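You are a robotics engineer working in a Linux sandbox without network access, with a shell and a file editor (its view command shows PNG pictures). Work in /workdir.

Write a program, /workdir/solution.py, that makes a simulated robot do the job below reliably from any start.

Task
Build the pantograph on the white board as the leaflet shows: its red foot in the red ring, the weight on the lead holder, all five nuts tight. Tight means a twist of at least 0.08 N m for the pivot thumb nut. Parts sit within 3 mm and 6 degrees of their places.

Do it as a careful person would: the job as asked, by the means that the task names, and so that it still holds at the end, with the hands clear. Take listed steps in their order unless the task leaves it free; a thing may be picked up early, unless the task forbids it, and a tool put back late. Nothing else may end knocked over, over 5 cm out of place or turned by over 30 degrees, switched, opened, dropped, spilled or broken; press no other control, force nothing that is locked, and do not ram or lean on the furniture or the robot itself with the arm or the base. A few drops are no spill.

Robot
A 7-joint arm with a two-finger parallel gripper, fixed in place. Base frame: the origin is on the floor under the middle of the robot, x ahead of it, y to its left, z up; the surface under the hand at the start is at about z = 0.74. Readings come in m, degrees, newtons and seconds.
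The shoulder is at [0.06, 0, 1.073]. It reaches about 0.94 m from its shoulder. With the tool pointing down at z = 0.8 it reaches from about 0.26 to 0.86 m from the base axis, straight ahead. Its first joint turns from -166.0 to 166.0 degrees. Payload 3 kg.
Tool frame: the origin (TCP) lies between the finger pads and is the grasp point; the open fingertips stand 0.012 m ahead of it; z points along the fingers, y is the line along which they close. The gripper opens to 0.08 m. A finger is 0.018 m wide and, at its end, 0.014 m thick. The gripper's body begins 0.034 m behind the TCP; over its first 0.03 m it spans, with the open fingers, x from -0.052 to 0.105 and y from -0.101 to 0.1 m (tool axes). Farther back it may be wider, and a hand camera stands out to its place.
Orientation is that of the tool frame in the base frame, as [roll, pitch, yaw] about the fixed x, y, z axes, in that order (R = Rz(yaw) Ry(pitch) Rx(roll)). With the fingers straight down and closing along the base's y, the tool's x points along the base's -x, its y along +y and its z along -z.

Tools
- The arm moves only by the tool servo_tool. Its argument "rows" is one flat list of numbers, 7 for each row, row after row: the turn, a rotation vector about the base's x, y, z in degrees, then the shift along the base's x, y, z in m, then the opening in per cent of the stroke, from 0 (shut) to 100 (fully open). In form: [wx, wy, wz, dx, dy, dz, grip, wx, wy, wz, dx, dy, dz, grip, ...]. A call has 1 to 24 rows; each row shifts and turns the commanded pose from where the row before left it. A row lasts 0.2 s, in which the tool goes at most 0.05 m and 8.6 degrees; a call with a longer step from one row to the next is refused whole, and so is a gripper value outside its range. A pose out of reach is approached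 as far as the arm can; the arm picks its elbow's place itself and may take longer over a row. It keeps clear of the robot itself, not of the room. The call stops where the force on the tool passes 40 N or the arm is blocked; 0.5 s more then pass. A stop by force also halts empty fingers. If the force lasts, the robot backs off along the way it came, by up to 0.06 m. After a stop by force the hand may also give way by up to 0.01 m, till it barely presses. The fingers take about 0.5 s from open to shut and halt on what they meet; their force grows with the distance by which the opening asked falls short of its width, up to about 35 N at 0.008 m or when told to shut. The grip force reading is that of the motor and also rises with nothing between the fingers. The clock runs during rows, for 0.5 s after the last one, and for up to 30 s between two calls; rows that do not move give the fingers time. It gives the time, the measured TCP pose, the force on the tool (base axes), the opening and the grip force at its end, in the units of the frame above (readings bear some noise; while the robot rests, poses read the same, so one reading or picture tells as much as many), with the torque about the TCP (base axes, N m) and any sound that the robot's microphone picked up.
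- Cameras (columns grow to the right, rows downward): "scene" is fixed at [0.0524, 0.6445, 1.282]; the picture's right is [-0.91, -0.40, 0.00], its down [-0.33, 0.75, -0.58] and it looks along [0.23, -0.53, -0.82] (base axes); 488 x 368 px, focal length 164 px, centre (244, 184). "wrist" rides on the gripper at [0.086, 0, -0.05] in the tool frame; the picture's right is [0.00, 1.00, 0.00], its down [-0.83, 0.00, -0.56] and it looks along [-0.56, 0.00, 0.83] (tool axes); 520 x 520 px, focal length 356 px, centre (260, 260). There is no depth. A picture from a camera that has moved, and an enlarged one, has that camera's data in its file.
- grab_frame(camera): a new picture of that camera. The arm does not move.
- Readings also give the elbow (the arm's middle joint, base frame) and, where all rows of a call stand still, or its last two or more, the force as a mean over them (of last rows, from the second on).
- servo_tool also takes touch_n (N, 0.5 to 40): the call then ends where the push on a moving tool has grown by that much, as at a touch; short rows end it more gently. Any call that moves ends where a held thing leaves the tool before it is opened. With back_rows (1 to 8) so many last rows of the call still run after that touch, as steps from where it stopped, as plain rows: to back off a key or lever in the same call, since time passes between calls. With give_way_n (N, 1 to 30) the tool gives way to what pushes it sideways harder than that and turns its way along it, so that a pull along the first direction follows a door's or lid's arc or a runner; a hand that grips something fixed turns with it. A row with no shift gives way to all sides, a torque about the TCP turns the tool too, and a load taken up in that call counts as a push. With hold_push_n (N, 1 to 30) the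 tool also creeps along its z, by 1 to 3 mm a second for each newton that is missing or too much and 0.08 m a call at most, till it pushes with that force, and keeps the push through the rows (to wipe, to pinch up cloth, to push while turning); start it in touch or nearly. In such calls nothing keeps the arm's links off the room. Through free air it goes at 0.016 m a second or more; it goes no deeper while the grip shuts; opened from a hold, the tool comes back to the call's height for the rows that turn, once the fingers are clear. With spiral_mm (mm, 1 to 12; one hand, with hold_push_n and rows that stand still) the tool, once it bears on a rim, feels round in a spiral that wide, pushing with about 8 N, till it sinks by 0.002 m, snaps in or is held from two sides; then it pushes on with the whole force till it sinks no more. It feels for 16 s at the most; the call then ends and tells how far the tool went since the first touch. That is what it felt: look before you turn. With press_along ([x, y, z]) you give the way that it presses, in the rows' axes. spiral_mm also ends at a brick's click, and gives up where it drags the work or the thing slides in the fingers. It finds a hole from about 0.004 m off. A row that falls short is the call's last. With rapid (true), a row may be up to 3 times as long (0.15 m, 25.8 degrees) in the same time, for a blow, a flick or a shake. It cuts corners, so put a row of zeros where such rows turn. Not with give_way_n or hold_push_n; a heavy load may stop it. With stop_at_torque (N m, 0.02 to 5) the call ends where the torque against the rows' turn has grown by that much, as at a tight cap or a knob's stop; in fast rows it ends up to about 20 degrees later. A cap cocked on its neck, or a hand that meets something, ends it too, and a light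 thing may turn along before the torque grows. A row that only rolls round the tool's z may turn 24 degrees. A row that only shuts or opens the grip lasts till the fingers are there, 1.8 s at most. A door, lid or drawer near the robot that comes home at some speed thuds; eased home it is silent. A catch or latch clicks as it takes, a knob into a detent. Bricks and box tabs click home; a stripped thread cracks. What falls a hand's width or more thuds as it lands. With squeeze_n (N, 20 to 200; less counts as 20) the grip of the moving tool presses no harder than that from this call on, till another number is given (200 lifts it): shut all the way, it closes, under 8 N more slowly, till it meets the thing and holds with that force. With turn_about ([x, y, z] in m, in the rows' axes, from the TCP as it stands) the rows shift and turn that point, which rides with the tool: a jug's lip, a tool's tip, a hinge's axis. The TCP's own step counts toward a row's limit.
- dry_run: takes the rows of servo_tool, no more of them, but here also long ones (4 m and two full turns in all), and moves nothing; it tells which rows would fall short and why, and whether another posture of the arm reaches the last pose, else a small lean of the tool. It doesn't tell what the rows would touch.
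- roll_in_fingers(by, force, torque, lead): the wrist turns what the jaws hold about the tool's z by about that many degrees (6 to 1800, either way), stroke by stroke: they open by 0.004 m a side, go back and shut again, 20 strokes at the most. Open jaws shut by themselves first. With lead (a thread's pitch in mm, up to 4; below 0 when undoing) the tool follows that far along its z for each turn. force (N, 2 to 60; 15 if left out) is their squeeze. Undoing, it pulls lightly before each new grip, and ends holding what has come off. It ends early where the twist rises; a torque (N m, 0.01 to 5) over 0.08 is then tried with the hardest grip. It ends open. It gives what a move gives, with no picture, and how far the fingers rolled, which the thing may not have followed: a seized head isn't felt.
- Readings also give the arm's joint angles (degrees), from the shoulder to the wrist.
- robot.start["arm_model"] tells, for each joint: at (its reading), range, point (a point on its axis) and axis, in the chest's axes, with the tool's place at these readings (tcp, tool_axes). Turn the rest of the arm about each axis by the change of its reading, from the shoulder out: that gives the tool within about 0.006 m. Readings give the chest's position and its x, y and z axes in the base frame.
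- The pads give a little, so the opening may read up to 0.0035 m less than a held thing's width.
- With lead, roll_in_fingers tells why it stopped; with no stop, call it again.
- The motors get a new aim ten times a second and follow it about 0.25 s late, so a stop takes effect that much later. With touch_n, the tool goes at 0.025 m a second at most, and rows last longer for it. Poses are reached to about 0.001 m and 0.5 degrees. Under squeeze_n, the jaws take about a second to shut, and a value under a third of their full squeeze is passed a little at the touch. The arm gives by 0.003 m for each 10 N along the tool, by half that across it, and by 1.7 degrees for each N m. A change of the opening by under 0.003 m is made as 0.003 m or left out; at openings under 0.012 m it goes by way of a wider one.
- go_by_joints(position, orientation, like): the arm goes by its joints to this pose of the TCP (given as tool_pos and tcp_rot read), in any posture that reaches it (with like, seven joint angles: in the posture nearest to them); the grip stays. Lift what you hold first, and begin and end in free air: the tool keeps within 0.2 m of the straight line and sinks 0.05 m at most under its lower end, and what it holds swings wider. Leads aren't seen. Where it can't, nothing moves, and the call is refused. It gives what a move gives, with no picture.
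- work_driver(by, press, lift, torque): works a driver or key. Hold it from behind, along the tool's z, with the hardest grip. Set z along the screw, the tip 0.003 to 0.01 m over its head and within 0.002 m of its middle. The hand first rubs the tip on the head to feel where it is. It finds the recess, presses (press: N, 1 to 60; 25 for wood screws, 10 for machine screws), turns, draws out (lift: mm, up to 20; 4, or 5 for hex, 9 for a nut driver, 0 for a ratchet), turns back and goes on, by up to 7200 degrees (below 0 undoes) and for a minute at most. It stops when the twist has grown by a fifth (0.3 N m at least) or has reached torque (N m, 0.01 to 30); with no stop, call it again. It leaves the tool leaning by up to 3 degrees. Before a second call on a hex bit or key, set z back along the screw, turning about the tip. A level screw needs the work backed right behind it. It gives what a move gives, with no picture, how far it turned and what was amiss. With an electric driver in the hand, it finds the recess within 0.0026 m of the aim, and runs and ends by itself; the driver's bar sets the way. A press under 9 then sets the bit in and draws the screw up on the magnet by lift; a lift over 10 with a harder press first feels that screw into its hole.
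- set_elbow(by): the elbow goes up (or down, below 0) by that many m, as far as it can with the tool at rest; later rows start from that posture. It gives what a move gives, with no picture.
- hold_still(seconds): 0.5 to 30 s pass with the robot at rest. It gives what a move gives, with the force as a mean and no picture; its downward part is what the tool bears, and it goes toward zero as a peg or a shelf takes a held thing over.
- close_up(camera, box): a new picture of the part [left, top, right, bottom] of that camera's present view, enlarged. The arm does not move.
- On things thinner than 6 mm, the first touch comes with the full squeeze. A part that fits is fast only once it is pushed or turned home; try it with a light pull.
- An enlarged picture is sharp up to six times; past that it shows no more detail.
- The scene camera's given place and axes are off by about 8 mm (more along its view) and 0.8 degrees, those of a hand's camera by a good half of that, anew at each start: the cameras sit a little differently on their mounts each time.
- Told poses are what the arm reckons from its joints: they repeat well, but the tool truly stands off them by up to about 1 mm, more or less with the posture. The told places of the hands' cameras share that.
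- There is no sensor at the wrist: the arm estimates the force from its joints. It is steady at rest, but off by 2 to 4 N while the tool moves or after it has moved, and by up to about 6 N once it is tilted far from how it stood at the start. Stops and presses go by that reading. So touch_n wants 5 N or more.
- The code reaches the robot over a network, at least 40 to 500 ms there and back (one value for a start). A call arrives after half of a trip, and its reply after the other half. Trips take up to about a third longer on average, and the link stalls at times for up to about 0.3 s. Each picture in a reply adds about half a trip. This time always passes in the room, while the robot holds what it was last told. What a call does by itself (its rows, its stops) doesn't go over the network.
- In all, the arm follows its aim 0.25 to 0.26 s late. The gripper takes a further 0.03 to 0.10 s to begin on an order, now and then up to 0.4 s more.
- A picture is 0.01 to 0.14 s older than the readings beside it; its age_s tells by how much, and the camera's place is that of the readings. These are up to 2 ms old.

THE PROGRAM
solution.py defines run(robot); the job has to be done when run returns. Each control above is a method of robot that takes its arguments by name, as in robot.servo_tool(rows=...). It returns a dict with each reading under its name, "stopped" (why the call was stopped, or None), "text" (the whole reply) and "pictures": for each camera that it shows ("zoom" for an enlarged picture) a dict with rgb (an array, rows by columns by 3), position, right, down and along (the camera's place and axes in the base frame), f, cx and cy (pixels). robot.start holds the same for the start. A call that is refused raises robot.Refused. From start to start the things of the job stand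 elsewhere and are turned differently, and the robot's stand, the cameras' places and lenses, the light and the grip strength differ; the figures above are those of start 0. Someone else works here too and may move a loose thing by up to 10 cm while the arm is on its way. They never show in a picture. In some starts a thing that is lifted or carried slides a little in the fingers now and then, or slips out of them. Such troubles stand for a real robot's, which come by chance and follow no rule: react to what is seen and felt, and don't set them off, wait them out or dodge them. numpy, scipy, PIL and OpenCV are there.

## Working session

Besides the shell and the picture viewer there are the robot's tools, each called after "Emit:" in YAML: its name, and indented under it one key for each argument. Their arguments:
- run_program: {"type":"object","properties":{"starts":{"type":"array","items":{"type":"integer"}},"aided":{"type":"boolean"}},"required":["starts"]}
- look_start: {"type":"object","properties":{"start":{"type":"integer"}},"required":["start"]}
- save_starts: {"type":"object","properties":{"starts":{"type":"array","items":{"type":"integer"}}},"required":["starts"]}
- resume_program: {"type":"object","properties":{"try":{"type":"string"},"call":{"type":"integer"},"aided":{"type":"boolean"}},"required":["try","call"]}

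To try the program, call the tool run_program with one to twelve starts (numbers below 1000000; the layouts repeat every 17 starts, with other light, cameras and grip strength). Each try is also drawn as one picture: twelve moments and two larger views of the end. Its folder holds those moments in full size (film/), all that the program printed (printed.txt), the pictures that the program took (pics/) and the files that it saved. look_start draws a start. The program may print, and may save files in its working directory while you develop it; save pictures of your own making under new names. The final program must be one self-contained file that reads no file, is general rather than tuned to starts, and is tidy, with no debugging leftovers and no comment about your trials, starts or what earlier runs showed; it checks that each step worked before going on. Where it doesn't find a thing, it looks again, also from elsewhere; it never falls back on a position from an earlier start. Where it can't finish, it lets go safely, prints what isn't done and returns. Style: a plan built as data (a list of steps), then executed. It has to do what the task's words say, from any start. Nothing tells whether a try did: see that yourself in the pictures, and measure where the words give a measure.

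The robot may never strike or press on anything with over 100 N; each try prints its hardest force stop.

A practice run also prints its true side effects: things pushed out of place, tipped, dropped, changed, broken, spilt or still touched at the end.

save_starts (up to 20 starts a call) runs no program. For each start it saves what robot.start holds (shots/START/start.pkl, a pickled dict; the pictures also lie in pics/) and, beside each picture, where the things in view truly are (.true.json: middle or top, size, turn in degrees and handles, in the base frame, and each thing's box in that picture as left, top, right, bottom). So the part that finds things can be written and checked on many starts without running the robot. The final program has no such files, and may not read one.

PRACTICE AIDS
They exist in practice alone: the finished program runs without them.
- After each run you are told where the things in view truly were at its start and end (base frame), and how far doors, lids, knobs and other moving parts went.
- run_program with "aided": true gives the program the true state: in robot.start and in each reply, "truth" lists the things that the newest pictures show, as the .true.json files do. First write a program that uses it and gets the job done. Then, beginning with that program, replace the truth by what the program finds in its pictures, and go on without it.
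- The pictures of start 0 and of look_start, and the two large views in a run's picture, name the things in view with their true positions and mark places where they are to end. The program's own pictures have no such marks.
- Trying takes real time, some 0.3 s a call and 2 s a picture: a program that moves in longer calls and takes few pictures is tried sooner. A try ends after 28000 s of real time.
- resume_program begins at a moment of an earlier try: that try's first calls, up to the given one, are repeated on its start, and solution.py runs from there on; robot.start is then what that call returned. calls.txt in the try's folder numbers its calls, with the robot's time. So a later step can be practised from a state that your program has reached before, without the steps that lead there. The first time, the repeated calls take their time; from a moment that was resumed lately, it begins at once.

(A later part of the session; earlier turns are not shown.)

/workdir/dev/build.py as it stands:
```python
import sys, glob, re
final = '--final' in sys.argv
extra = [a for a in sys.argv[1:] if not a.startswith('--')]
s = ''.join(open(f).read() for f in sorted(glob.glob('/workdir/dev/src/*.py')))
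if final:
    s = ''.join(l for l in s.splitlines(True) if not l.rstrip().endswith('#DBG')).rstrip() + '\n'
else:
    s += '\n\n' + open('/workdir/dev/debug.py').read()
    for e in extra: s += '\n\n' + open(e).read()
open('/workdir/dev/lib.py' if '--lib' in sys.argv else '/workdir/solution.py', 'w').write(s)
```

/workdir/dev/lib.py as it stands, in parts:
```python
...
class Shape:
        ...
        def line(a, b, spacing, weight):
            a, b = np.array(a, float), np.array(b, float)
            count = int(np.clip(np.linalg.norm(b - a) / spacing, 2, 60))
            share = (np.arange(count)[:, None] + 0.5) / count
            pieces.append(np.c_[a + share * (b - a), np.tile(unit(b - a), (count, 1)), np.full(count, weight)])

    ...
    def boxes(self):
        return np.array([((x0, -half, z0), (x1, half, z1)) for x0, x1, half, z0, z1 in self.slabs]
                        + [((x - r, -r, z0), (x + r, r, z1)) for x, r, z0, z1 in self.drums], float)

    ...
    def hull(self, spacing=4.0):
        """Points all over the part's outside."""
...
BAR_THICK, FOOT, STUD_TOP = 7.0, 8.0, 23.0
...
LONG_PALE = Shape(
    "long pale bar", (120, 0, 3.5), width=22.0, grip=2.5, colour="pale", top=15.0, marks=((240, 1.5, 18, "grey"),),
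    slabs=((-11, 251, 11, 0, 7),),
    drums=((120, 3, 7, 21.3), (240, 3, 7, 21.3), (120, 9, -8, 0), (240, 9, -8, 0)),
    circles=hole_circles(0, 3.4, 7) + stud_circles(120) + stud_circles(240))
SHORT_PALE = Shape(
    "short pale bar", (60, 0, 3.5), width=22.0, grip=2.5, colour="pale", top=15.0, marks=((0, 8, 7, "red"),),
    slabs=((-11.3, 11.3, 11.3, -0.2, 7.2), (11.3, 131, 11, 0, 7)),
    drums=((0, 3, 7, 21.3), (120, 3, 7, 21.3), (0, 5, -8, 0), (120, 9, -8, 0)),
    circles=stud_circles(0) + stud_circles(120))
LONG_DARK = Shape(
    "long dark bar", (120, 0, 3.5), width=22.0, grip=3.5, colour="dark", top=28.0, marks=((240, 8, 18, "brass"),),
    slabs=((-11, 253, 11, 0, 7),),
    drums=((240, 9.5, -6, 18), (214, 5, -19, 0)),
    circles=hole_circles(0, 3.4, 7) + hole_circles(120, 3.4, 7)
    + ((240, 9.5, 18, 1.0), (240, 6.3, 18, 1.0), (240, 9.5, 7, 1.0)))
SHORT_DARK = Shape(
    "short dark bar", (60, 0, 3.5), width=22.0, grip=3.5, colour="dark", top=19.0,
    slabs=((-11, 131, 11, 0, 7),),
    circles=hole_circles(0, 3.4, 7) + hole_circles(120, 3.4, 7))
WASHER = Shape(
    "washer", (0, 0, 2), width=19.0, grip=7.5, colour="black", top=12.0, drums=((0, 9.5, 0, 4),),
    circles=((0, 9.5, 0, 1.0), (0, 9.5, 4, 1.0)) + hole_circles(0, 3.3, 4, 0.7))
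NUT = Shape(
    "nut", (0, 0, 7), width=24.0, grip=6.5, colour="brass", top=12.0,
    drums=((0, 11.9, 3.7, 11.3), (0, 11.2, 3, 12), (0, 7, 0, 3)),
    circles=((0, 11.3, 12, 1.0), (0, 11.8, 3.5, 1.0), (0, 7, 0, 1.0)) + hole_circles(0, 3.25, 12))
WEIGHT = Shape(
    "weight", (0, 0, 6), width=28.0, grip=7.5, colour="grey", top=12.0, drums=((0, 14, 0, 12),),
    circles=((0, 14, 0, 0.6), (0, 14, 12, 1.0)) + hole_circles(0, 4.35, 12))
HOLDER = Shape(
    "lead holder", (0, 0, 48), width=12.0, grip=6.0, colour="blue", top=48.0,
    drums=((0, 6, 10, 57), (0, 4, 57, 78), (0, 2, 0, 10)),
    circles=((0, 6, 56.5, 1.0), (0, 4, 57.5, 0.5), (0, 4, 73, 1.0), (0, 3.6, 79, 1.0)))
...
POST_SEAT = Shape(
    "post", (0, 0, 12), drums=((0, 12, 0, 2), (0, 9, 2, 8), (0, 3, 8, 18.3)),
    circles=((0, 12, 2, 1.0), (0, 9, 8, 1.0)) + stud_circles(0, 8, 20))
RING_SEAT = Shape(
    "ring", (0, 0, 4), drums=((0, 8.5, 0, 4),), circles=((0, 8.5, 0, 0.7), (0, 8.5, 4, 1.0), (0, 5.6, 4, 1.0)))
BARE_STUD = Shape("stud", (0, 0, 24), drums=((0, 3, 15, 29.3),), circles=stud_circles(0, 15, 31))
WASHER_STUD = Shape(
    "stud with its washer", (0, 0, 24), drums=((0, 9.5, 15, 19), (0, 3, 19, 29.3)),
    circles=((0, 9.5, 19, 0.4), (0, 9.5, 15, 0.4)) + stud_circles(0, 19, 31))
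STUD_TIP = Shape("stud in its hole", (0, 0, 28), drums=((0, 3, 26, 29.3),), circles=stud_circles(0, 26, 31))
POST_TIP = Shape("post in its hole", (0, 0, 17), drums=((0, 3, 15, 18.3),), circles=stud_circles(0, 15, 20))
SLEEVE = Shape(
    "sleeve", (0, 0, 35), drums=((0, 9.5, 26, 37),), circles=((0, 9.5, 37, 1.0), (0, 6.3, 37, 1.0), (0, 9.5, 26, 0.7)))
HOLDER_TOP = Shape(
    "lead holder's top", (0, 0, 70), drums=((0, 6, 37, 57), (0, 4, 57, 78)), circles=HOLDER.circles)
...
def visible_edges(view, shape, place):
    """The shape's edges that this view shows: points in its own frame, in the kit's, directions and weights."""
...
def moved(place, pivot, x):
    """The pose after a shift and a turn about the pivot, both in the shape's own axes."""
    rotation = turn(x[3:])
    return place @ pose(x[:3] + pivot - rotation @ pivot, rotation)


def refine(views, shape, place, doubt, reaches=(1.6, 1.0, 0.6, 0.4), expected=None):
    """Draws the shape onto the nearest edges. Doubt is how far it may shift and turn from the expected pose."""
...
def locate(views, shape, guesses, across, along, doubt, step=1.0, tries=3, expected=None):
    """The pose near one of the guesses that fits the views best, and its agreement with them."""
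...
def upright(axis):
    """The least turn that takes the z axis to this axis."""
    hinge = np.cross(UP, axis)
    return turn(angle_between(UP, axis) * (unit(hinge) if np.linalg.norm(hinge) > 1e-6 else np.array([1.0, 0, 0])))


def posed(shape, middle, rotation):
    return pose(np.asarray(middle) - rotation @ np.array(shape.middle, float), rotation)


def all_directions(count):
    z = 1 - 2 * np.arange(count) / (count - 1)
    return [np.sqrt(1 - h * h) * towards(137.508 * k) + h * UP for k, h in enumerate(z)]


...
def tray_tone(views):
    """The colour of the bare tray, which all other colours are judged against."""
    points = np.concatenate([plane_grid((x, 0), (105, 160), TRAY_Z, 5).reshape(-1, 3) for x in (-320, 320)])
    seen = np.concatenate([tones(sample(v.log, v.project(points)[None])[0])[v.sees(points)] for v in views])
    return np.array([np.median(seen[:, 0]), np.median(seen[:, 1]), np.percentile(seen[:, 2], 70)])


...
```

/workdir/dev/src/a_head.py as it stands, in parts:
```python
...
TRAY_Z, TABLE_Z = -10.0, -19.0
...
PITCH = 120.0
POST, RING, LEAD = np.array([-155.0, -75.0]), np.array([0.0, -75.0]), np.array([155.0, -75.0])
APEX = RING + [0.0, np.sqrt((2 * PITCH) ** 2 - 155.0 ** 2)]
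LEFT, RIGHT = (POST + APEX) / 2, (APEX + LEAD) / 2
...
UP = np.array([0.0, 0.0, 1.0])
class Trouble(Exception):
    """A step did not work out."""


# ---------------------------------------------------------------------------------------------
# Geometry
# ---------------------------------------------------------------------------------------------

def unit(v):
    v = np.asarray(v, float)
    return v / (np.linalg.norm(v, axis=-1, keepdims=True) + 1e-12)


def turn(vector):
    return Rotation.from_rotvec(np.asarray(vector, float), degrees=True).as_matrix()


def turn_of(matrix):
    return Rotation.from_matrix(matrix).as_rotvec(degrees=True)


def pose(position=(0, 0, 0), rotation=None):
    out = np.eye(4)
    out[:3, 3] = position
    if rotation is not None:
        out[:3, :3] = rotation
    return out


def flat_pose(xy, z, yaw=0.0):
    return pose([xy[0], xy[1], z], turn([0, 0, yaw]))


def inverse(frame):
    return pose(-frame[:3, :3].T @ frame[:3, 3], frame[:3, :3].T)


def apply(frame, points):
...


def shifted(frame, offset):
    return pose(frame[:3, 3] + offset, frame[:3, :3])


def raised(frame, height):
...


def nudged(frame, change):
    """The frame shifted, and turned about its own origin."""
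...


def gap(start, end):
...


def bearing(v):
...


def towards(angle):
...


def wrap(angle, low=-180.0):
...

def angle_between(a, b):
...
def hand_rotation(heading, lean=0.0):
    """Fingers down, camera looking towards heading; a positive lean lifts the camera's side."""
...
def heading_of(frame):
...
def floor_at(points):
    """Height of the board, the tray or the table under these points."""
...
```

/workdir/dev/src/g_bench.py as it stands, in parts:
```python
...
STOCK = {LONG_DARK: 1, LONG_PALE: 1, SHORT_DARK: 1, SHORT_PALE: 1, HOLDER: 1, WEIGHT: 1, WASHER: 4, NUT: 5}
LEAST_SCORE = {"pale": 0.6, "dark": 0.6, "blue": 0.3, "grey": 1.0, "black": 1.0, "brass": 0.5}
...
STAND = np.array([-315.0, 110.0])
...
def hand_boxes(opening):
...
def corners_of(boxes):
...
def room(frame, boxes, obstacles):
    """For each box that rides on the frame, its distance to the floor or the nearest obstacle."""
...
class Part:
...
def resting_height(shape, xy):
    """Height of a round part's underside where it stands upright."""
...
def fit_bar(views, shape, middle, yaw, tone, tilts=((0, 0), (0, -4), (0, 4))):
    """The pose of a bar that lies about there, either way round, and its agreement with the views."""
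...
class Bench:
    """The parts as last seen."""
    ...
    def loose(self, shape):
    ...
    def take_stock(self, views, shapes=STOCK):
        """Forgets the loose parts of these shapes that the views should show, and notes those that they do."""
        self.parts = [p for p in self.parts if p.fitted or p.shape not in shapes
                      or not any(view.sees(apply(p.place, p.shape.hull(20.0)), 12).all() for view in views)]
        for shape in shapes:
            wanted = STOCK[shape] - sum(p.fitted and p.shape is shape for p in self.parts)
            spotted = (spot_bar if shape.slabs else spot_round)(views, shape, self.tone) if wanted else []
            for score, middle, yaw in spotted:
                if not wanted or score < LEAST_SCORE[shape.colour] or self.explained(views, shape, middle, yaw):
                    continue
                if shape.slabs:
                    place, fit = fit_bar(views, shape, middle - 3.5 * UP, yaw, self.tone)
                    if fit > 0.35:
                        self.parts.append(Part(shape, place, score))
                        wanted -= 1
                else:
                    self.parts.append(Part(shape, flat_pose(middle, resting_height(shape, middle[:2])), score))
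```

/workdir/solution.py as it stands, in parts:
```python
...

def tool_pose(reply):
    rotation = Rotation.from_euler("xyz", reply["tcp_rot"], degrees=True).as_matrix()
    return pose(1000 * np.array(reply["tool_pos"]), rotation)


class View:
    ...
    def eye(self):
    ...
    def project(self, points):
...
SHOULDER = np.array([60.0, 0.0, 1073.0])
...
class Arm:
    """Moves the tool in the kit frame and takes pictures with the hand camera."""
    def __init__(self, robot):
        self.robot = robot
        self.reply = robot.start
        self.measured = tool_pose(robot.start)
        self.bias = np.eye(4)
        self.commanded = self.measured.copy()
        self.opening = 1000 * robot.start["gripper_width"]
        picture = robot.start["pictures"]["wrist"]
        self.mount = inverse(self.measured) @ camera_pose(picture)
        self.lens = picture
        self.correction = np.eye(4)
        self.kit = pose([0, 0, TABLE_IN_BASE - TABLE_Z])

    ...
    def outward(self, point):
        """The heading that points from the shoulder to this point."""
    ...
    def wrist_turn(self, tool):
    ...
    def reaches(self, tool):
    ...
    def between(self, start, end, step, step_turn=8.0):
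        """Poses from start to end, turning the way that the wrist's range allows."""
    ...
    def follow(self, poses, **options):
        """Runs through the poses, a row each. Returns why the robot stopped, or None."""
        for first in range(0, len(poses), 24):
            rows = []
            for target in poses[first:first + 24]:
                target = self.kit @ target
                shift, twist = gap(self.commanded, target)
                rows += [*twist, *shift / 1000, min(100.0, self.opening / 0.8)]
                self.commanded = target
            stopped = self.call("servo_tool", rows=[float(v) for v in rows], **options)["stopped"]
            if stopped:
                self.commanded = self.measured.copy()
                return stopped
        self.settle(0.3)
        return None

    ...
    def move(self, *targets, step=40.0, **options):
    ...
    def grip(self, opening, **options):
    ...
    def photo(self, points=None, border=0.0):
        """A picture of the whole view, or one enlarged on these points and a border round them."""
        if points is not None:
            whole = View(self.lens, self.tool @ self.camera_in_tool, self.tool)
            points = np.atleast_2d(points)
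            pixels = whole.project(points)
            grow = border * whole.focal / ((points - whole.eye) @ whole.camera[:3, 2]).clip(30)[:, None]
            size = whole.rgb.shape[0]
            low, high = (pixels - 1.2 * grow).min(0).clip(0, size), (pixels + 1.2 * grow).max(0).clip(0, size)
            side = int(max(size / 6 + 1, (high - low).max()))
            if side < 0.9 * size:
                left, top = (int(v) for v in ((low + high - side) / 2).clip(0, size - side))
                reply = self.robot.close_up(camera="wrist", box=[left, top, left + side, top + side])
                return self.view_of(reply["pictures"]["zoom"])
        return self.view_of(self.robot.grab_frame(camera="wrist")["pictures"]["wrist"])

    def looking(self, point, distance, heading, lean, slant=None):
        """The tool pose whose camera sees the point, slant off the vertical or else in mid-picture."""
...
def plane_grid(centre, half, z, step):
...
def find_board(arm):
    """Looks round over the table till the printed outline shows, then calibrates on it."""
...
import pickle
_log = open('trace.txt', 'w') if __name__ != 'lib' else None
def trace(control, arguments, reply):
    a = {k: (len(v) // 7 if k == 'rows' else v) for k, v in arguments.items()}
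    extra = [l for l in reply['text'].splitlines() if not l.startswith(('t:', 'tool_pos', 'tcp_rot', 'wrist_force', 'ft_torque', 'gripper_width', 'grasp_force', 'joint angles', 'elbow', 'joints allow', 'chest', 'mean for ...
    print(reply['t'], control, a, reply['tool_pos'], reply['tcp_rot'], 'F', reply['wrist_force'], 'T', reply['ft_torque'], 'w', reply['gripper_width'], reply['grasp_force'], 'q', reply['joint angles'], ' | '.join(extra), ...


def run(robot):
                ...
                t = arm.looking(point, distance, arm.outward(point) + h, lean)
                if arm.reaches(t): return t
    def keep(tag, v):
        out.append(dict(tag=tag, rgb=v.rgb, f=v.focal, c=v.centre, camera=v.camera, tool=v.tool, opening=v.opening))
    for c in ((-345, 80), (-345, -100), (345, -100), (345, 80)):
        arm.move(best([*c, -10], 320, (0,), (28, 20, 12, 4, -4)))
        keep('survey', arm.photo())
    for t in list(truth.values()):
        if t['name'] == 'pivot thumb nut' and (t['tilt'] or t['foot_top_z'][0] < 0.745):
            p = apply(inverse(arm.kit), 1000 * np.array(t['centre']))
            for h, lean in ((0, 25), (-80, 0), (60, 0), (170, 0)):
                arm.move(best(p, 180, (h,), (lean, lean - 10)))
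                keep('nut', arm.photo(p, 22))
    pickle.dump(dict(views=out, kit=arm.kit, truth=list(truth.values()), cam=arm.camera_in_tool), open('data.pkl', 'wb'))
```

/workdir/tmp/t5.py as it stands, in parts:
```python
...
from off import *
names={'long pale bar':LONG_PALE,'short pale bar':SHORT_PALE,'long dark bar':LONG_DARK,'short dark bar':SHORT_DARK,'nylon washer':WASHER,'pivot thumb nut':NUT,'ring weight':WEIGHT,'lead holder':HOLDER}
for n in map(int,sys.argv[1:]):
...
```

```bash
cd /workdir && python3 - <<'E'
p='/workdir/dev/src/g_bench.py'; s=open(p).read()
s=s.replace('''            for score, middle, yaw in spotted:
''','''            if shape is HOLDER:
                spotted.append((LEAST_SCORE[shape.colour], np.array([*STAND, TRAY_Z + shape.top]), 0.0))
            for score, middle, yaw in spotted:
''')
open(p,'w').write(s)
E
cat > dev/src/h_plan.py <<'E'
# ---------------------------------------------------------------------------------------------
# Choosing where the hand goes
# ---------------------------------------------------------------------------------------------

FLOOR_GAP = 1.3
LEANS = (0, 12, -12, 22, -20, 32, -27, 42, 50)


def crowding(arm, tool, opening, obstacles):
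    """The cost of a pose: endless where the hand cannot go, small where it has room."""
    if not arm.reaches(tool):
        return np.inf
    free = room(tool, hand_boxes(opening), obstacles)
    if free[:4].min() < 0.4 or free[4:].min() < 3:
        return np.inf
    lean = angle_between(tool[:3, 2], -UP)
    return (np.exp(-free[:4] / 2.5).sum() + np.exp(-free[4:] / 6).sum() + lean / 60
            + (abs(arm.wrist_turn(tool) - 45) / 150) ** 4)


def above_floor(tool, opening):
    """The pose, lifted if the fingertips would not clear the floor."""
    tips = apply(tool, corners_of(hand_boxes(opening)[:4])).reshape(-1, 3)
    return raised(tool, max(0.0, FLOOR_GAP - (tips[:, 2] - floor_at(tips)).min()))


def grasps(part, leans):
    """Poses and openings with which the hand could take the part."""
    shape, axis = part.shape, part.place[:3, 2]
    if shape.slabs:
        holds = [(side * part.place[:3, 1], apply(part.place, (PITCH / 2 + side * offset, 0, BAR_THICK / 2)), cost)
                 for side in (-1, 1) for offset, cost in ((18, 0), (12, 0.2), (24, 0.3), (0, 0.6), (36, 0.8))]
    else:
        level = unit(np.cross(axis, UP)) if part.tilt > 1 else towards(0)
        closings = [turn(angle * axis) @ level for angle in range(0, 360, 15)]
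        holds = [(closing, part.middle, 3 * abs(closing[2])) for closing in closings if abs(closing[2]) < 0.3]
    for closing, point, cost in holds:
        down = -axis if shape.slabs else unit(closing[2] * closing - UP)
        for lean in leans:
            along = turn(lean * closing) @ down
            tool = pose(point + shape.grip * UP, np.array([np.cross(closing, along), closing, along]).T)
            for spare, tight in ((13, 0), (7, 0.4)):
                yield above_floor(tool, shape.width + spare), shape.width + spare, cost + tight


def placings(shape, goal, hold):
    """Tool poses that put the held part at the goal, turned any way that its shape allows."""
    if shape.slabs:
        turns = [np.eye(4)] + [flat_pose((PITCH, 0), 0, 180)] * (shape is SHORT_DARK)
    else:
        turns = [flat_pose((0, 0), 0, angle) for angle in range(0, 360, 15)]
    return [goal @ change @ inverse(hold) for change in turns]


def set_downs(shape, spot, hold, heading):
    """Tool poses that put the held part down on the spot, and the cost of the tilt that each leaves it with."""
    for lean in range(-28, 51, 3):
        for swing in (0, 45, -45, 90, -90, 135, 180):
            tool = pose(rotation=hand_rotation(heading + swing, lean))
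            place = tool @ hold
            offset = np.array([*spot, float(floor_at(spot)) + 0.3]) - apply(place, shape.middle) * [1, 1, 0]
            tool = shifted(tool, offset - apply(place, shape.hull())[:, 2].min() * UP)
            tilt = angle_between(place[:3, 2], UP)
            yield above_floor(tool, shape.width + 10), min(tilt, 20) / 6 + tilt / 25


def best_of(arm, options, opening, obstacles):
    """The cost and the pose of the best among pairs of a pose and its own cost."""
    best = (np.inf, None)
    for tool, cost in sorted(options, key=lambda option: option[1]):
        if cost >= best[0]:
            break
        best = min(best, (cost + crowding(arm, tool, opening, obstacles), tool), key=lambda option: option[0])
    return best


def choose_grasp(arm, part, leans, endings, obstacles):
    """The grasp that does best together with one of the endings that it allows, or None."""
    takes = [(cost + crowding(arm, tool, opening, obstacles), tool, opening)
             for tool, opening, cost in grasps(part, leans)]
    best, chosen = np.inf, None
    for cost, tool, opening in sorted(takes, key=lambda take: take[0]):
        if cost >= best - 0.3:
            break
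        cost += best_of(arm, endings(inverse(tool) @ part.place), part.shape.width + 8, obstacles)[0]
        if cost < best:
            best, chosen = cost, (tool, opening)
    return chosen


def free_spot(arm, near, obstacles):
    """A place on the tray with room all round, in easy reach."""
    spots = np.concatenate([plane_grid((x, 0), (90, 130), TRAY_Z, 10).reshape(-1, 3) for x in (-315, 315)])
    raised_points = obstacles[obstacles[:, 2] > TRAY_Z + 1]

    def merit(spot):
        free = np.linalg.norm(raised_points[:, :2] - spot[:2], axis=1).min()
        far = np.linalg.norm(apply(arm.kit, spot)[:2] - SHOULDER[:2])
        return min(free, 70) - 0.03 * np.linalg.norm(spot - near) - 0.4 * max(0, far - 640, 420 - far)

    return max(spots, key=merit)[:2]


E
cat > dev/src/i_work.py <<'E'
# ---------------------------------------------------------------------------------------------
# Looking at parts, taking them and fitting them
# ---------------------------------------------------------------------------------------------

class Worker:
    """Handles one part at a time."""

    def __init__(self, robot):
        self.arm, self.bench = Arm(robot), Bench()
        self.held, self.hold = None, None

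    # -- Moving ---------------------------------------------------------------------------------

    def clearance(self, tool, obstacles):
        free = room(tool, hand_boxes(self.arm.opening), obstacles).min()
        return min(free, room(tool @ self.hold, self.held.shape.boxes(), obstacles).min()) if self.held else free

    def check_hold(self):
        if self.held and abs(self.arm.width - self.held.shape.width) > 4.5:
            part, self.held = self.held, None
            part.place = self.arm.tool @ self.hold
            raise Lost(f"the {part.shape.name} is not in the fingers", part)

    def go(self, *targets, **options):
        """A move that has to arrive, with whatever is held."""
        stopped = self.arm.move(*targets, **options)
        self.check_hold()
        shift, twist = gap(self.arm.tool, targets[-1])
        if stopped or np.linalg.norm(shift) > 5 or np.linalg.norm(twist) > 3:
            raise Trouble(f"the hand did not get there ({stopped or 'out of reach'})")

    def travel(self, goal):
        """Goes up, across and down, no higher than it takes to clear everything."""
        start, obstacles = self.arm.aim, self.bench.obstacles(self.held)
        for lift in (0, 10, 20, 35, 55, 80, 120, 180, 260):
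            level = min(start[2, 3], goal[2, 3]) + lift
            first, last = (raised(tool, max(0.0, level - tool[2, 3])) for tool in (start, goal))
            for aside in (0, 60, 130):
                way = self.arm.between(first, last, 15.0)
                way = [shifted(tool, [0, -aside * np.sin(np.pi * (k + 1) / len(way)), 0]) for k, tool in enumerate(way)]
                if all(self.clearance(tool, obstacles) > 10 for tool in [first] + way):
                    if first[2, 3] > start[2, 3] + 1:
                        self.go(first, step=25.0)
                    self.go(*way[::-2][::-1])
                    if last[2, 3] > goal[2, 3] + 1:
                        self.go(goal, step=15.0)
                    return
        raise Trouble("there is no free way for the hand")

    def look(self, point, distance, leans, avoid=None, border=None):
        """A picture of the point from the first viewpoint with room, turned well away from a heading to avoid."""
        arm, obstacles = self.arm, self.bench.obstacles()
        headings = [arm.outward(point) + swing for swing in (0, 45, -45, 90, -85, 135, 180)]
        headings = [h for h in headings if avoid is None or abs(wrap(h - avoid)) > 60]
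        headings.sort(key=lambda h: abs(arm.wrist_turn(pose(point, hand_rotation(h))) - arm.wrist_turn(arm.aim)))
        for farther in (0, 40, 90):
            for lean in leans:
                for heading in headings:
                    tool = arm.looking(point, distance + farther, heading, lean)
                    if arm.reaches(tool) and self.clearance(tool, obstacles) > 15:
                        self.travel(tool)
                        return arm.photo() if border is None else arm.photo(point, border)
        raise Trouble("there is no viewpoint within reach")

    def stand_off(self, tool, offset):
        """Goes to the pose shifted along its own axes, higher if there is no room there."""
        goal, obstacles = tool @ pose(offset), self.bench.obstacles(self.held)
        for _ in range(12):
            if self.clearance(goal, obstacles) > 10:
                break
            goal = raised(goal, 6)
        self.travel(goal)

    def home_in(self, tool, tolerance=0.25):
        """Goes to the pose and takes out what the arm misses it by."""
        self.go(tool, step=12.0)
        for _ in range(3):
            shift, twist = gap(self.arm.tool, tool)
            if np.linalg.norm(shift[:2]) < tolerance and np.linalg.norm(twist) < 0.2:
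                break
            self.go(nudged(self.arm.aim, pose(shift, turn(twist))))

    # -- Finding --------------------------------------------------------------------------------

    def survey(self, centres, distance=330):
        self.arm.grip(80.0)
        views = [self.look(np.array([*centre, TRAY_Z]), distance, (28, 18, 8, -4)) for centre in centres]
        if self.bench.tone is None:
            self.bench.tone = tray_tone(views)
        self.bench.take_stock(views)
        print("stock", [(p.shape.name, *p.middle[:2].round().astype(int).tolist()) for p in self.bench.parts if not p.fitted], file=_log)  #DBG

    def find(self, shape):
        """A loose part of this shape, measured from close by. Looks farther round where none is at hand."""
        for centres in (None, TRAY_ENDS, WHOLE_KIT):
            if centres:
                self.survey(centres)
            for _ in range(len(self.bench.loose(shape)) + 2):
                if self.bench.loose(shape):
                    part = self.inspect(max(self.bench.loose(shape), key=lambda p: p.score))
                    if part:
                        return part
        raise Trouble(f"no {shape.name} was found")

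    def inspect(self, part):
        """Looks at the part from two sides. Returns it as it lies now, or None."""
        shape, bench = part.shape, self.bench
        self.arm.grip(80.0)
        size = np.ptp(shape.hull()[:, 0])
        above = self.look(part.middle, 170 + 0.5 * size, (30, 20, 10, 0, -10))
        bench.parts.remove(part)
        bench.take_stock([above], [s for s in STOCK if s is shape or not s.slabs])
        near = [p for p in bench.loose(shape) if np.linalg.norm((p.middle - part.middle)[:2]) < 130]
        if not near:
            return None
        part = min(near, key=lambda p: np.linalg.norm(p.middle - part.middle))
        side = self.look(part.middle, 140 + 0.4 * size, (0, 12, -10, 24), heading_of(above.tool), 0.5 * size + 25)
        for view in (above, side):
            view.blockers = [(p.shape, p.place) for p in bench.parts
                             if p is not part and np.linalg.norm(p.middle - part.middle) < 150 + size]
        part.place, fit = fit_part([above, side], part, bench.tone)
        report("inspect", part, fit, [above, side])  #DBG
        if fit < 0.45:
            bench.parts.remove(part)
            return None
        return part

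    # -- Taking ---------------------------------------------------------------------------------

    def take(self, part, grasp, opening):
        arm, shape = self.arm, part.shape
        hold = inverse(grasp) @ part.place
        arm.opening = opening
        self.stand_off(grasp, (-50, 0, -70))
        view = arm.photo(apply(part.place, shape.hull(20.0)), 8)
        doubt = [2, 2, 0.4, 0.5, 0.5, 1] if shape.slabs else [2, 2, 0.3, 0.5, 0.5, 1]
        place, fit = locate([view], shape, [part.place], 4, 0, doubt, tries=1)
        report("before grasp", Part(shape, place), fit, [view], part.place)  #DBG
        if fit < 0.4:
            raise Lost(f"the {shape.name} is no longer there", part)
        part.place = place
        grasp = above_floor(place @ inverse(hold), opening)
        self.travel(raised(grasp, 22 + 15 * (shape is HOLDER)))
        self.home_in(raised(grasp, 14))
        stopped = arm.move(raised(arm.aim, grasp[2, 3] - arm.tool[2, 3]), step=4.0, touch_n=8)
        if stopped and arm.tool[2, 3] > grasp[2, 3] + 1.5:
            arm.move(raised(grasp, 30))
            raise Lost(f"the fingers met something beside the {shape.name}", part)
        arm.grip(0.0)
        self.held, self.hold = part, centred(shape, inverse(arm.tool) @ place)
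        self.check_hold()
        self.go(raised(arm.aim, 40 if shape is HOLDER else 18), step=6.0)
        self.look_in_hand(arm.photo(self.held_points(), 6))

    def held_points(self):
        return apply(self.arm.tool @ self.hold, self.held.shape.hull(20.0))

    def look_in_hand(self, view):
        """Measures how the part sits in the fingers."""
        shape, expected = self.held.shape, view.tool @ self.hold
        view.blockers = []
        guesses = [moved(expected, apply(inverse(self.hold), (0, 0, shape.grip)), np.array([0, 0, 0, 0, pitch, 0]))
                   for pitch in (0, -5, 5)]
        place, fit = locate([view], shape, guesses, 3, 3, [1.5, 0.2, 1.5, 0.5, 3, 0.5], step=0.8, tries=2)
        report("in hand", Part(shape, place), fit, [view], expected)  #DBG
        if fit > 0.35:
            self.hold = inverse(view.tool) @ place
        return fit

    def let_go(self, lift=45.0):
        part, arm = self.held, self.arm
        part.place = arm.tool @ self.hold
        self.held = None
        arm.grip(part.shape.width + 8)
        self.go(raised(arm.aim, lift), step=10.0)

    # -- Fitting --------------------------------------------------------------------------------

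    def measure_seats(self, step, tool):
        """Where the step's seats truly are, seen from near the pose that the part goes on from."""
        views, points = [], [np.array([*xy, seat.middle[2]]) for seat, xy in step.seats]
        for offset in ((0, 32, -45), (0, -32, -45)) if step.shape.slabs else ((-50, 0, -60), (0, 0, -step.travel - 22)):
            self.stand_off(tool, offset)
            view = self.arm.photo(points, 16)
            view.blockers = [(step.shape, view.tool @ self.hold)]
            views.append(view)
        found = []
        for seat, xy in step.seats:
            place, fit = locate(views, seat, [flat_pose(xy, 0)], 6, 1, [4, 4, 0.4, 0.3, 0.3, 0.1], step=0.8, tries=1,
                                expected=flat_pose(xy, 0))
            report("seat", Part(seat, place), fit, views, flat_pose(xy, 0))  #DBG
            if fit < 0.3:
                raise Trouble(f"the {seat.name} was not seen in its place")
            found.append(apply(place, seat.middle)[:2])
        return found

    def put_on(self, step):
        """Lowers the held part onto its seats. Returns where it was meant to go."""
        arm, obstacles = self.arm, self.bench.obstacles(self.held)
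        goal = step.goal([xy for _, xy in step.seats])
        options = [(raised(tool, step.drop), 0.0) for tool in placings(step.shape, goal, self.hold)]
        tool = best_of(arm, options, step.shape.width + 8, obstacles)[1]
        if tool is None:
            raise Trouble(f"the hand has no room to fit the {step.shape.name}")
        turned = inverse(goal) @ raised(tool, -step.drop) @ self.hold
        goal = step.goal(self.measure_seats(step, tool))
        self.travel(raised(goal @ turned @ inverse(self.hold), step.travel + 12))
        self.look_in_hand(arm.photo(self.held_points(), 6))
        tool = goal @ turned @ inverse(self.hold)
        self.home_in(raised(tool, step.travel + 2))
        report_hover(self, goal @ turned)  #DBG
        depth = arm.tool[2, 3] - tool[2, 3] - step.drop
        stopped = arm.move(raised(arm.aim, -depth), step=1.5, touch_n=6)
        self.check_hold()
        print("lowered", stopped, round(arm.tool[2, 3] - tool[2, 3], 2), file=_log)  #DBG
        if arm.tool[2, 3] - tool[2, 3] > step.travel - 2:
            self.go(raised(tool, step.travel + 10), step=5.0)
            raise Trouble(f"the {step.shape.name} did not go onto its seat")
        return goal @ turned

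    def is_seated(self, part, goal):
        view = self.arm.photo(apply(goal, part.shape.hull(20.0)), 10)
        place, fit = locate([view], part.shape, [goal], 3, 0, [0.5, 0.5, 3, 1, 1, 1], step=0.8, tries=1, expected=goal)
        report("seated", Part(part.shape, place), fit, [view], goal)  #DBG
        part.place = place
        return fit > 0.4 and abs(gap(goal, place)[0][2]) < 1.5

    def fit(self, step):
        part = self.find(step.shape)
        goal = step.goal([xy for _, xy in step.seats])
        chosen = choose_grasp(self.arm, part, (0,) if step.shape is NUT else LEANS,
                              lambda hold: [(raised(t, step.drop), 0.0) for t in placings(step.shape, goal, hold)],
                              self.bench.obstacles(part))
        if chosen is None:
            raise Trouble(f"the {step.shape.name} cannot be taken")
        self.take(part, *chosen)
        goal = self.put_on(step)
        self.let_go()
        part.fitted = self.is_seated(part, goal)
        if not part.fitted:
            raise Trouble(f"the {step.shape.name} is not seated")


def centred(shape, hold):
    """The hold once the pads have centred the part; a round part's y axis is laid along their line."""
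    across = np.array([0.0, np.sign(hold[1, 1]) if shape.slabs else 1.0, 0.0])
    axis = unit(hold[:3, 2] * [1, 0, 1])
    rotation = np.array([np.cross(across, axis), across, axis]).T
    point = apply(inverse(hold), (0, 0, 0)) * [1, 0, 0] if shape.slabs else np.array(shape.middle, float)
    return pose(apply(hold, point) * [1, 0, 1] - rotation @ point, rotation)


def fit_part(views, part, tone):
    """The pose of a part from two close views, and its agreement with them."""
    shape = part.shape
    if shape.slabs:
        return fit_bar(views, shape, part.middle, bearing(part.place[:3, 0]), tone)
    place, fit = locate(views, shape, [part.place], 7, 16, [5, 5, 5, 5, 5, 1], tries=1)
    if shape is NUT or fit < 0.6:
        axes = [axis for axis in all_directions(150) if shape in (NUT, HOLDER) or axis[2] > -0.1]
        guesses = [posed(shape, part.middle, upright(axis)) for axis in axes]
        other, better = locate(views, shape, guesses, 7, 16, [5, 5, 5, 20, 20, 1], tries=6)
        if better > fit + 0.03:
            place, fit = other, better
    middle, axis = apply(place, shape.middle), place[:3, 2]
    if shape in (WASHER, WEIGHT) and axis[2] < 0:
        axis = -axis
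    place = posed(shape, middle, upright(axis if angle_between(axis, UP) > 5 else UP))
    rest = resting_height(shape, middle[:2])
    if angle_between(axis, UP) <= 5 and abs(place[2, 3] - rest) < 2.5:
        place = refine(views, shape, flat_pose(middle, rest), [2, 2, 0.05, 0.05, 0.05, 0.05])
    return place, fit


E
cat > dev/src/j_run.py <<'E'
# ---------------------------------------------------------------------------------------------
# The plan
# ---------------------------------------------------------------------------------------------

TRAY_ENDS = [(-320, 70), (-320, -90), (320, -90), (320, 70)]
WHOLE_KIT = [(-400, -130), (-400, 90), (-150, 50), (-150, -110), (150, -110), (150, 50), (400, 90), (400, -130)]


@dataclass(frozen=True)
class Step:
    name: str
    shape: Shape
    seats: tuple          # what the part goes onto, and where that is
    height: float         # of the part's underside once it is home
    travel: float         # how far it slides down its seats
    drop: float = 0.3     # how far above home it is let go
    towards: tuple = ()   # where a bar with one seat points

    def goal(self, seats):
        """The part's pose on seats that stand at these places."""
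        if len(seats) == 2:
            along = unit(seats[1] - seats[0])
            return flat_pose((seats[0] + seats[1] - PITCH * along) / 2, self.height, bearing(along))
        return flat_pose(seats[0], self.height, bearing(self.towards - seats[0]) if len(self.towards) else 0.0)


STUDS = {"left": LEFT, "top": APEX, "right": RIGHT, "ring": RING}
PLAN = [
    Step("long pale bar on the post", LONG_PALE, ((POST_SEAT, POST),), 8, 12, towards=APEX),
    Step("short pale bar with its red foot in the ring", SHORT_PALE, ((RING_SEAT, RING),), 8, 4, towards=RIGHT),
    *[Step(f"washer on the {name} stud", WASHER, ((BARE_STUD, xy),), 15, 16, drop=3.5) for name, xy in STUDS.items()],
    Step("long dark bar", LONG_DARK, ((WASHER_STUD, APEX), (WASHER_STUD, RIGHT)), 19, 12),
    Step("short dark bar", SHORT_DARK, ((WASHER_STUD, LEFT), (WASHER_STUD, RING)), 19, 12),
    Step("nut on the post", NUT, ((POST_TIP, POST),), 15, 5),
    *[Step(f"nut on the {name} stud", NUT, ((STUD_TIP, xy),), 26, 5) for name, xy in STUDS.items()],
    Step("lead holder in the sleeve", HOLDER, ((SLEEVE, LEAD),), 0, 37, drop=1.0),
    Step("weight on the lead holder", WEIGHT, ((HOLDER_TOP, LEAD),), 57.5, 22.5, drop=1.0),
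]


E
cat > dev/x_try.py <<'E'
def run(robot):
    w = Worker(robot); spy(robot, w)
    find_board(w.arm)
    w.survey(TRAY_ENDS)
    for step in PLAN[:8]:
        print('STEP', step.name, file=_log)
        try:
            w.fit(step)
        except Trouble as e:
            print(step.name, '->', e); break
    pickle.dump(state_of(w), open('state.pkl', 'wb'))
E
python3 - <<'E'
p='/workdir/dev/src/a_head.py'; s=open(p).read()
s=s.replace('''    """A step did not work out."""
''','''    """A step did not work out."""


class Lost(Trouble):
    """A part is not where it was thought to be."""

    def __init__(self, message, part):
        super().__init__(message)
        self.part = part
''')
open(p,'w').write(s)
E
cat > dev/debug.py <<'E'
import pickle, os, copy
_log = open('trace.txt', 'w', buffering=1) if __name__ != 'lib' else None
_spy = dict(truth=[], worker=None, n=0, calls=0)
np.set_printoptions(suppress=True, linewidth=200)
def trace(control, arguments, reply):
    a = {k: (len(v) // 7 if k == 'rows' else v) for k, v in arguments.items()}
    extra = [l for l in reply['text'].splitlines() if not l.startswith(('t:', 'tool_pos', 'tcp_rot', 'wrist_force', 'ft_torque', 'gripper_width', 'grasp_force', 'joint angles', 'elbow', 'joints allow', 'chest', 'mean force'))]
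    w = _spy['worker']
    p = (inverse(w.arm.kit) @ w.arm.measured) if w else tool_pose(reply)
    print('   #', _spy['calls'], reply['t'], control, a, p[:3, 3].round(1), 'h%.1f l%.1f' % (heading_of(p), angle_between(p[:3, 2], -UP)), 'F', reply['wrist_force'], 'T', reply['ft_torque'], 'w', reply['gripper_width'], reply['grasp_force'], 'q7', reply['joint angles'][6], ' | '.join(extra), file=_log, flush=True)
def overlay(view, items, gamma=0.75):
    im = (255 * (view.rgb / 255.) ** gamma).astype('u1')
    for shape, place in items:
        for p in view.project(visible_edges(view, shape, place)[1]):
            cv2.circle(im, (int(p[0] * 16), int(p[1] * 16)), 20, (0, 255, 255), -1, cv2.LINE_AA, 4)
    return im
def spy(robot, worker):
    _spy['worker'] = worker
    for nm in ('grab_frame', 'close_up', 'servo_tool', 'roll_in_fingers', 'hold_still', 'dry_run', 'go_by_joints'):
        def wrapf(f):
            def g(**kw):
                _spy['calls'] += 1
                r = f(**kw)
                if r.get('truth'): _spy['truth'] = r['truth']
                return r
            return g
        setattr(robot, nm, wrapf(getattr(robot, nm)))
_names = {'long pale bar': 'long pale bar', 'short pale bar': 'short pale bar', 'long dark bar': 'long dark bar', 'short dark bar': 'short dark bar', 'washer': 'nylon washer', 'nut': 'pivot thumb nut', 'weight': 'ring weight', 'lead holder': 'lead holder'}
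_centres = {'long pale bar': (120, 0, 7.5), 'short pale bar': (60, 0, 7.5), 'long dark bar': (121, 0, -0.5), 'short dark bar': (60, 0, 3.5), 'washer': (0, 0, 2), 'nut': (0, 0, 6), 'weight': (0, 0, 6), 'lead holder': (0, 0, 40)}
def _truth(shape, place):
    w = _spy['worker']
    if shape.name not in _names or not w: return ''
    c = apply(place, _centres[shape.name])
    ts = [(apply(inverse(w.arm.kit), 1000 * np.array(t['centre'])), t) for t in _spy['truth'] if t['name'] == _names[shape.name]]
    if not ts: return ''
    p, t = min(ts, key=lambda e: np.linalg.norm(e[0] - c))
    return ' ERR %s' % (c - p).round(1) + (' yaw %.2f' % wrap(2 * (bearing(place[:3, 0]) + bearing(w.arm.kit[:3, 0]) - t['yaw'])) .__truediv__(2) if shape.slabs else '') + ' tilt %s' % t.get('tilt')
def report(tag, part, fit, views, before=None):
    _spy['n'] += 1
    s = '%03d %s %s fit %.2f at %s yaw %.2f tilt %.1f' % (_spy['n'], tag, part.shape.name, fit, part.place[:3, 3].round(1), bearing(part.place[:3, 0]), part.tilt)
    if before is not None:
        d = inverse(before) @ part.place; m = np.array(part.shape.middle, float)
        s += ' d %s %s' % ((apply(d, m) - m).round(2), turn_of(d[:3, :3]).round(2))
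    print(s + _truth(part.shape, part.place), file=_log)
    cv2.imwrite('o%03d.jpg' % _spy['n'], np.hstack([cv2.resize(overlay(v, [(part.shape, part.place)]), (520, 520)) for v in views])[..., ::-1])
    keep = []
    for v in views:
        keep.append(dict(rgb=cv2.imencode('.png', v.rgb)[1], f=v.focal, c=v.centre, camera=v.camera, tool=v.tool, opening=v.opening, blockers=[(a.name, b) for a, b in v.blockers]))
    pickle.dump(dict(tag=tag, shape=part.shape.name, place=part.place, before=before, fit=fit, views=keep, truth=_spy['truth'], kit=_spy['worker'].arm.kit, tone=_spy['worker'].bench.tone), open('r%03d.pkl' % _spy['n'], 'wb'))
def report_hover(w, goal):
    d = inverse(goal) @ w.arm.tool @ w.hold
    print('hover miss', d[:3, 3].round(2), turn_of(d[:3, :3]).round(2), file=_log)
def state_of(w):
    a = {k: v for k, v in w.arm.__dict__.items() if k not in ('robot', 'reply')}
    return dict(arm=a, parts=[(p.shape.name, p.place, p.score, p.fitted) for p in w.bench.parts], tone=w.bench.tone, held=w.bench.parts.index(w.held) if w.held else None, hold=w.hold, calls=_spy['calls'])
E
python3 dev/build.py dev/x_try.py && python3 -c "import ast;ast.parse(open('/workdir/solution.py').read())"
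```

```text
(no output)
```

Emit:
run_program:
  starts: [34]
  aided: true

```text
start 34: the program ran to its end; ended at 158 s after 117 calls; force stops 0; side effects: pivot washer is still touched; picture: runs/012_start34/film.png
truly, at the start (base frame, m): long pale bar middle [0.262, 0.573, 0.765], turned 45.0 degrees; short pale bar middle [0.124, 0.561, 0.765], turned -143.0 degrees; long dark bar middle [0.616, 0.22, 0.769], turned 45.0 degrees; short dark bar middle [0.619, 0.131, 0.764], turned 45.0 degrees; ring weight middle [0.729, 0.211, 0.755], turned 82.0 degrees; pivot thumb nut middle [0.655, 0.107, 0.755], turned 155.0 degrees; pivot thumb nut middle [0.705, 0.153, 0.755], turned 151.0 degrees; pivot thumb nut middle [0.772, 0.187, 0.755], turned -150.0 degrees; pivot thumb nut middle [0.722, 0.269, 0.755], turned 49.0 degrees; white drawing board middle [0.438, 0.396, 0.764], turned -45.0 degrees; pantograph kit board middle [0.438, 0.396, 0.76], turned -45.0 degrees; pantograph leaflet middle [0.628, 0.609, 0.873], turned -45.0 degrees
truly, at the end (base frame, m): long pale bar middle [0.396, 0.463, 0.775], turned 5.0 degrees; short pale bar middle [0.445, 0.348, 0.775], turned 5.0 degrees; nylon washer middle [0.393, 0.463, 0.801], turned 17.0 degrees; long dark bar middle [0.616, 0.22, 0.769], turned 45.0 degrees; short dark bar middle [0.619, 0.131, 0.764], turned 45.0 degrees; white drawing board middle [0.438, 0.396, 0.764], turned -45.0 degrees; pantograph kit board middle [0.438, 0.396, 0.76], turned -45.0 degrees; pantograph leaflet middle [0.628, 0.609, 0.873], turned -45.0 degrees
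outline None 0.92
calibrated [437.59 395.18 758.55] -45.09 [ 89.96   6.9  -50.77] [ 0.18 -0.42  0.17]
touched 0.25 [437.59 395.18 758.54] -45.09 [ 89.96   6.91 -50.75] [ 0.17 -0.42  0.17]
washer on the left stud -> the washer did not go onto its seat
```

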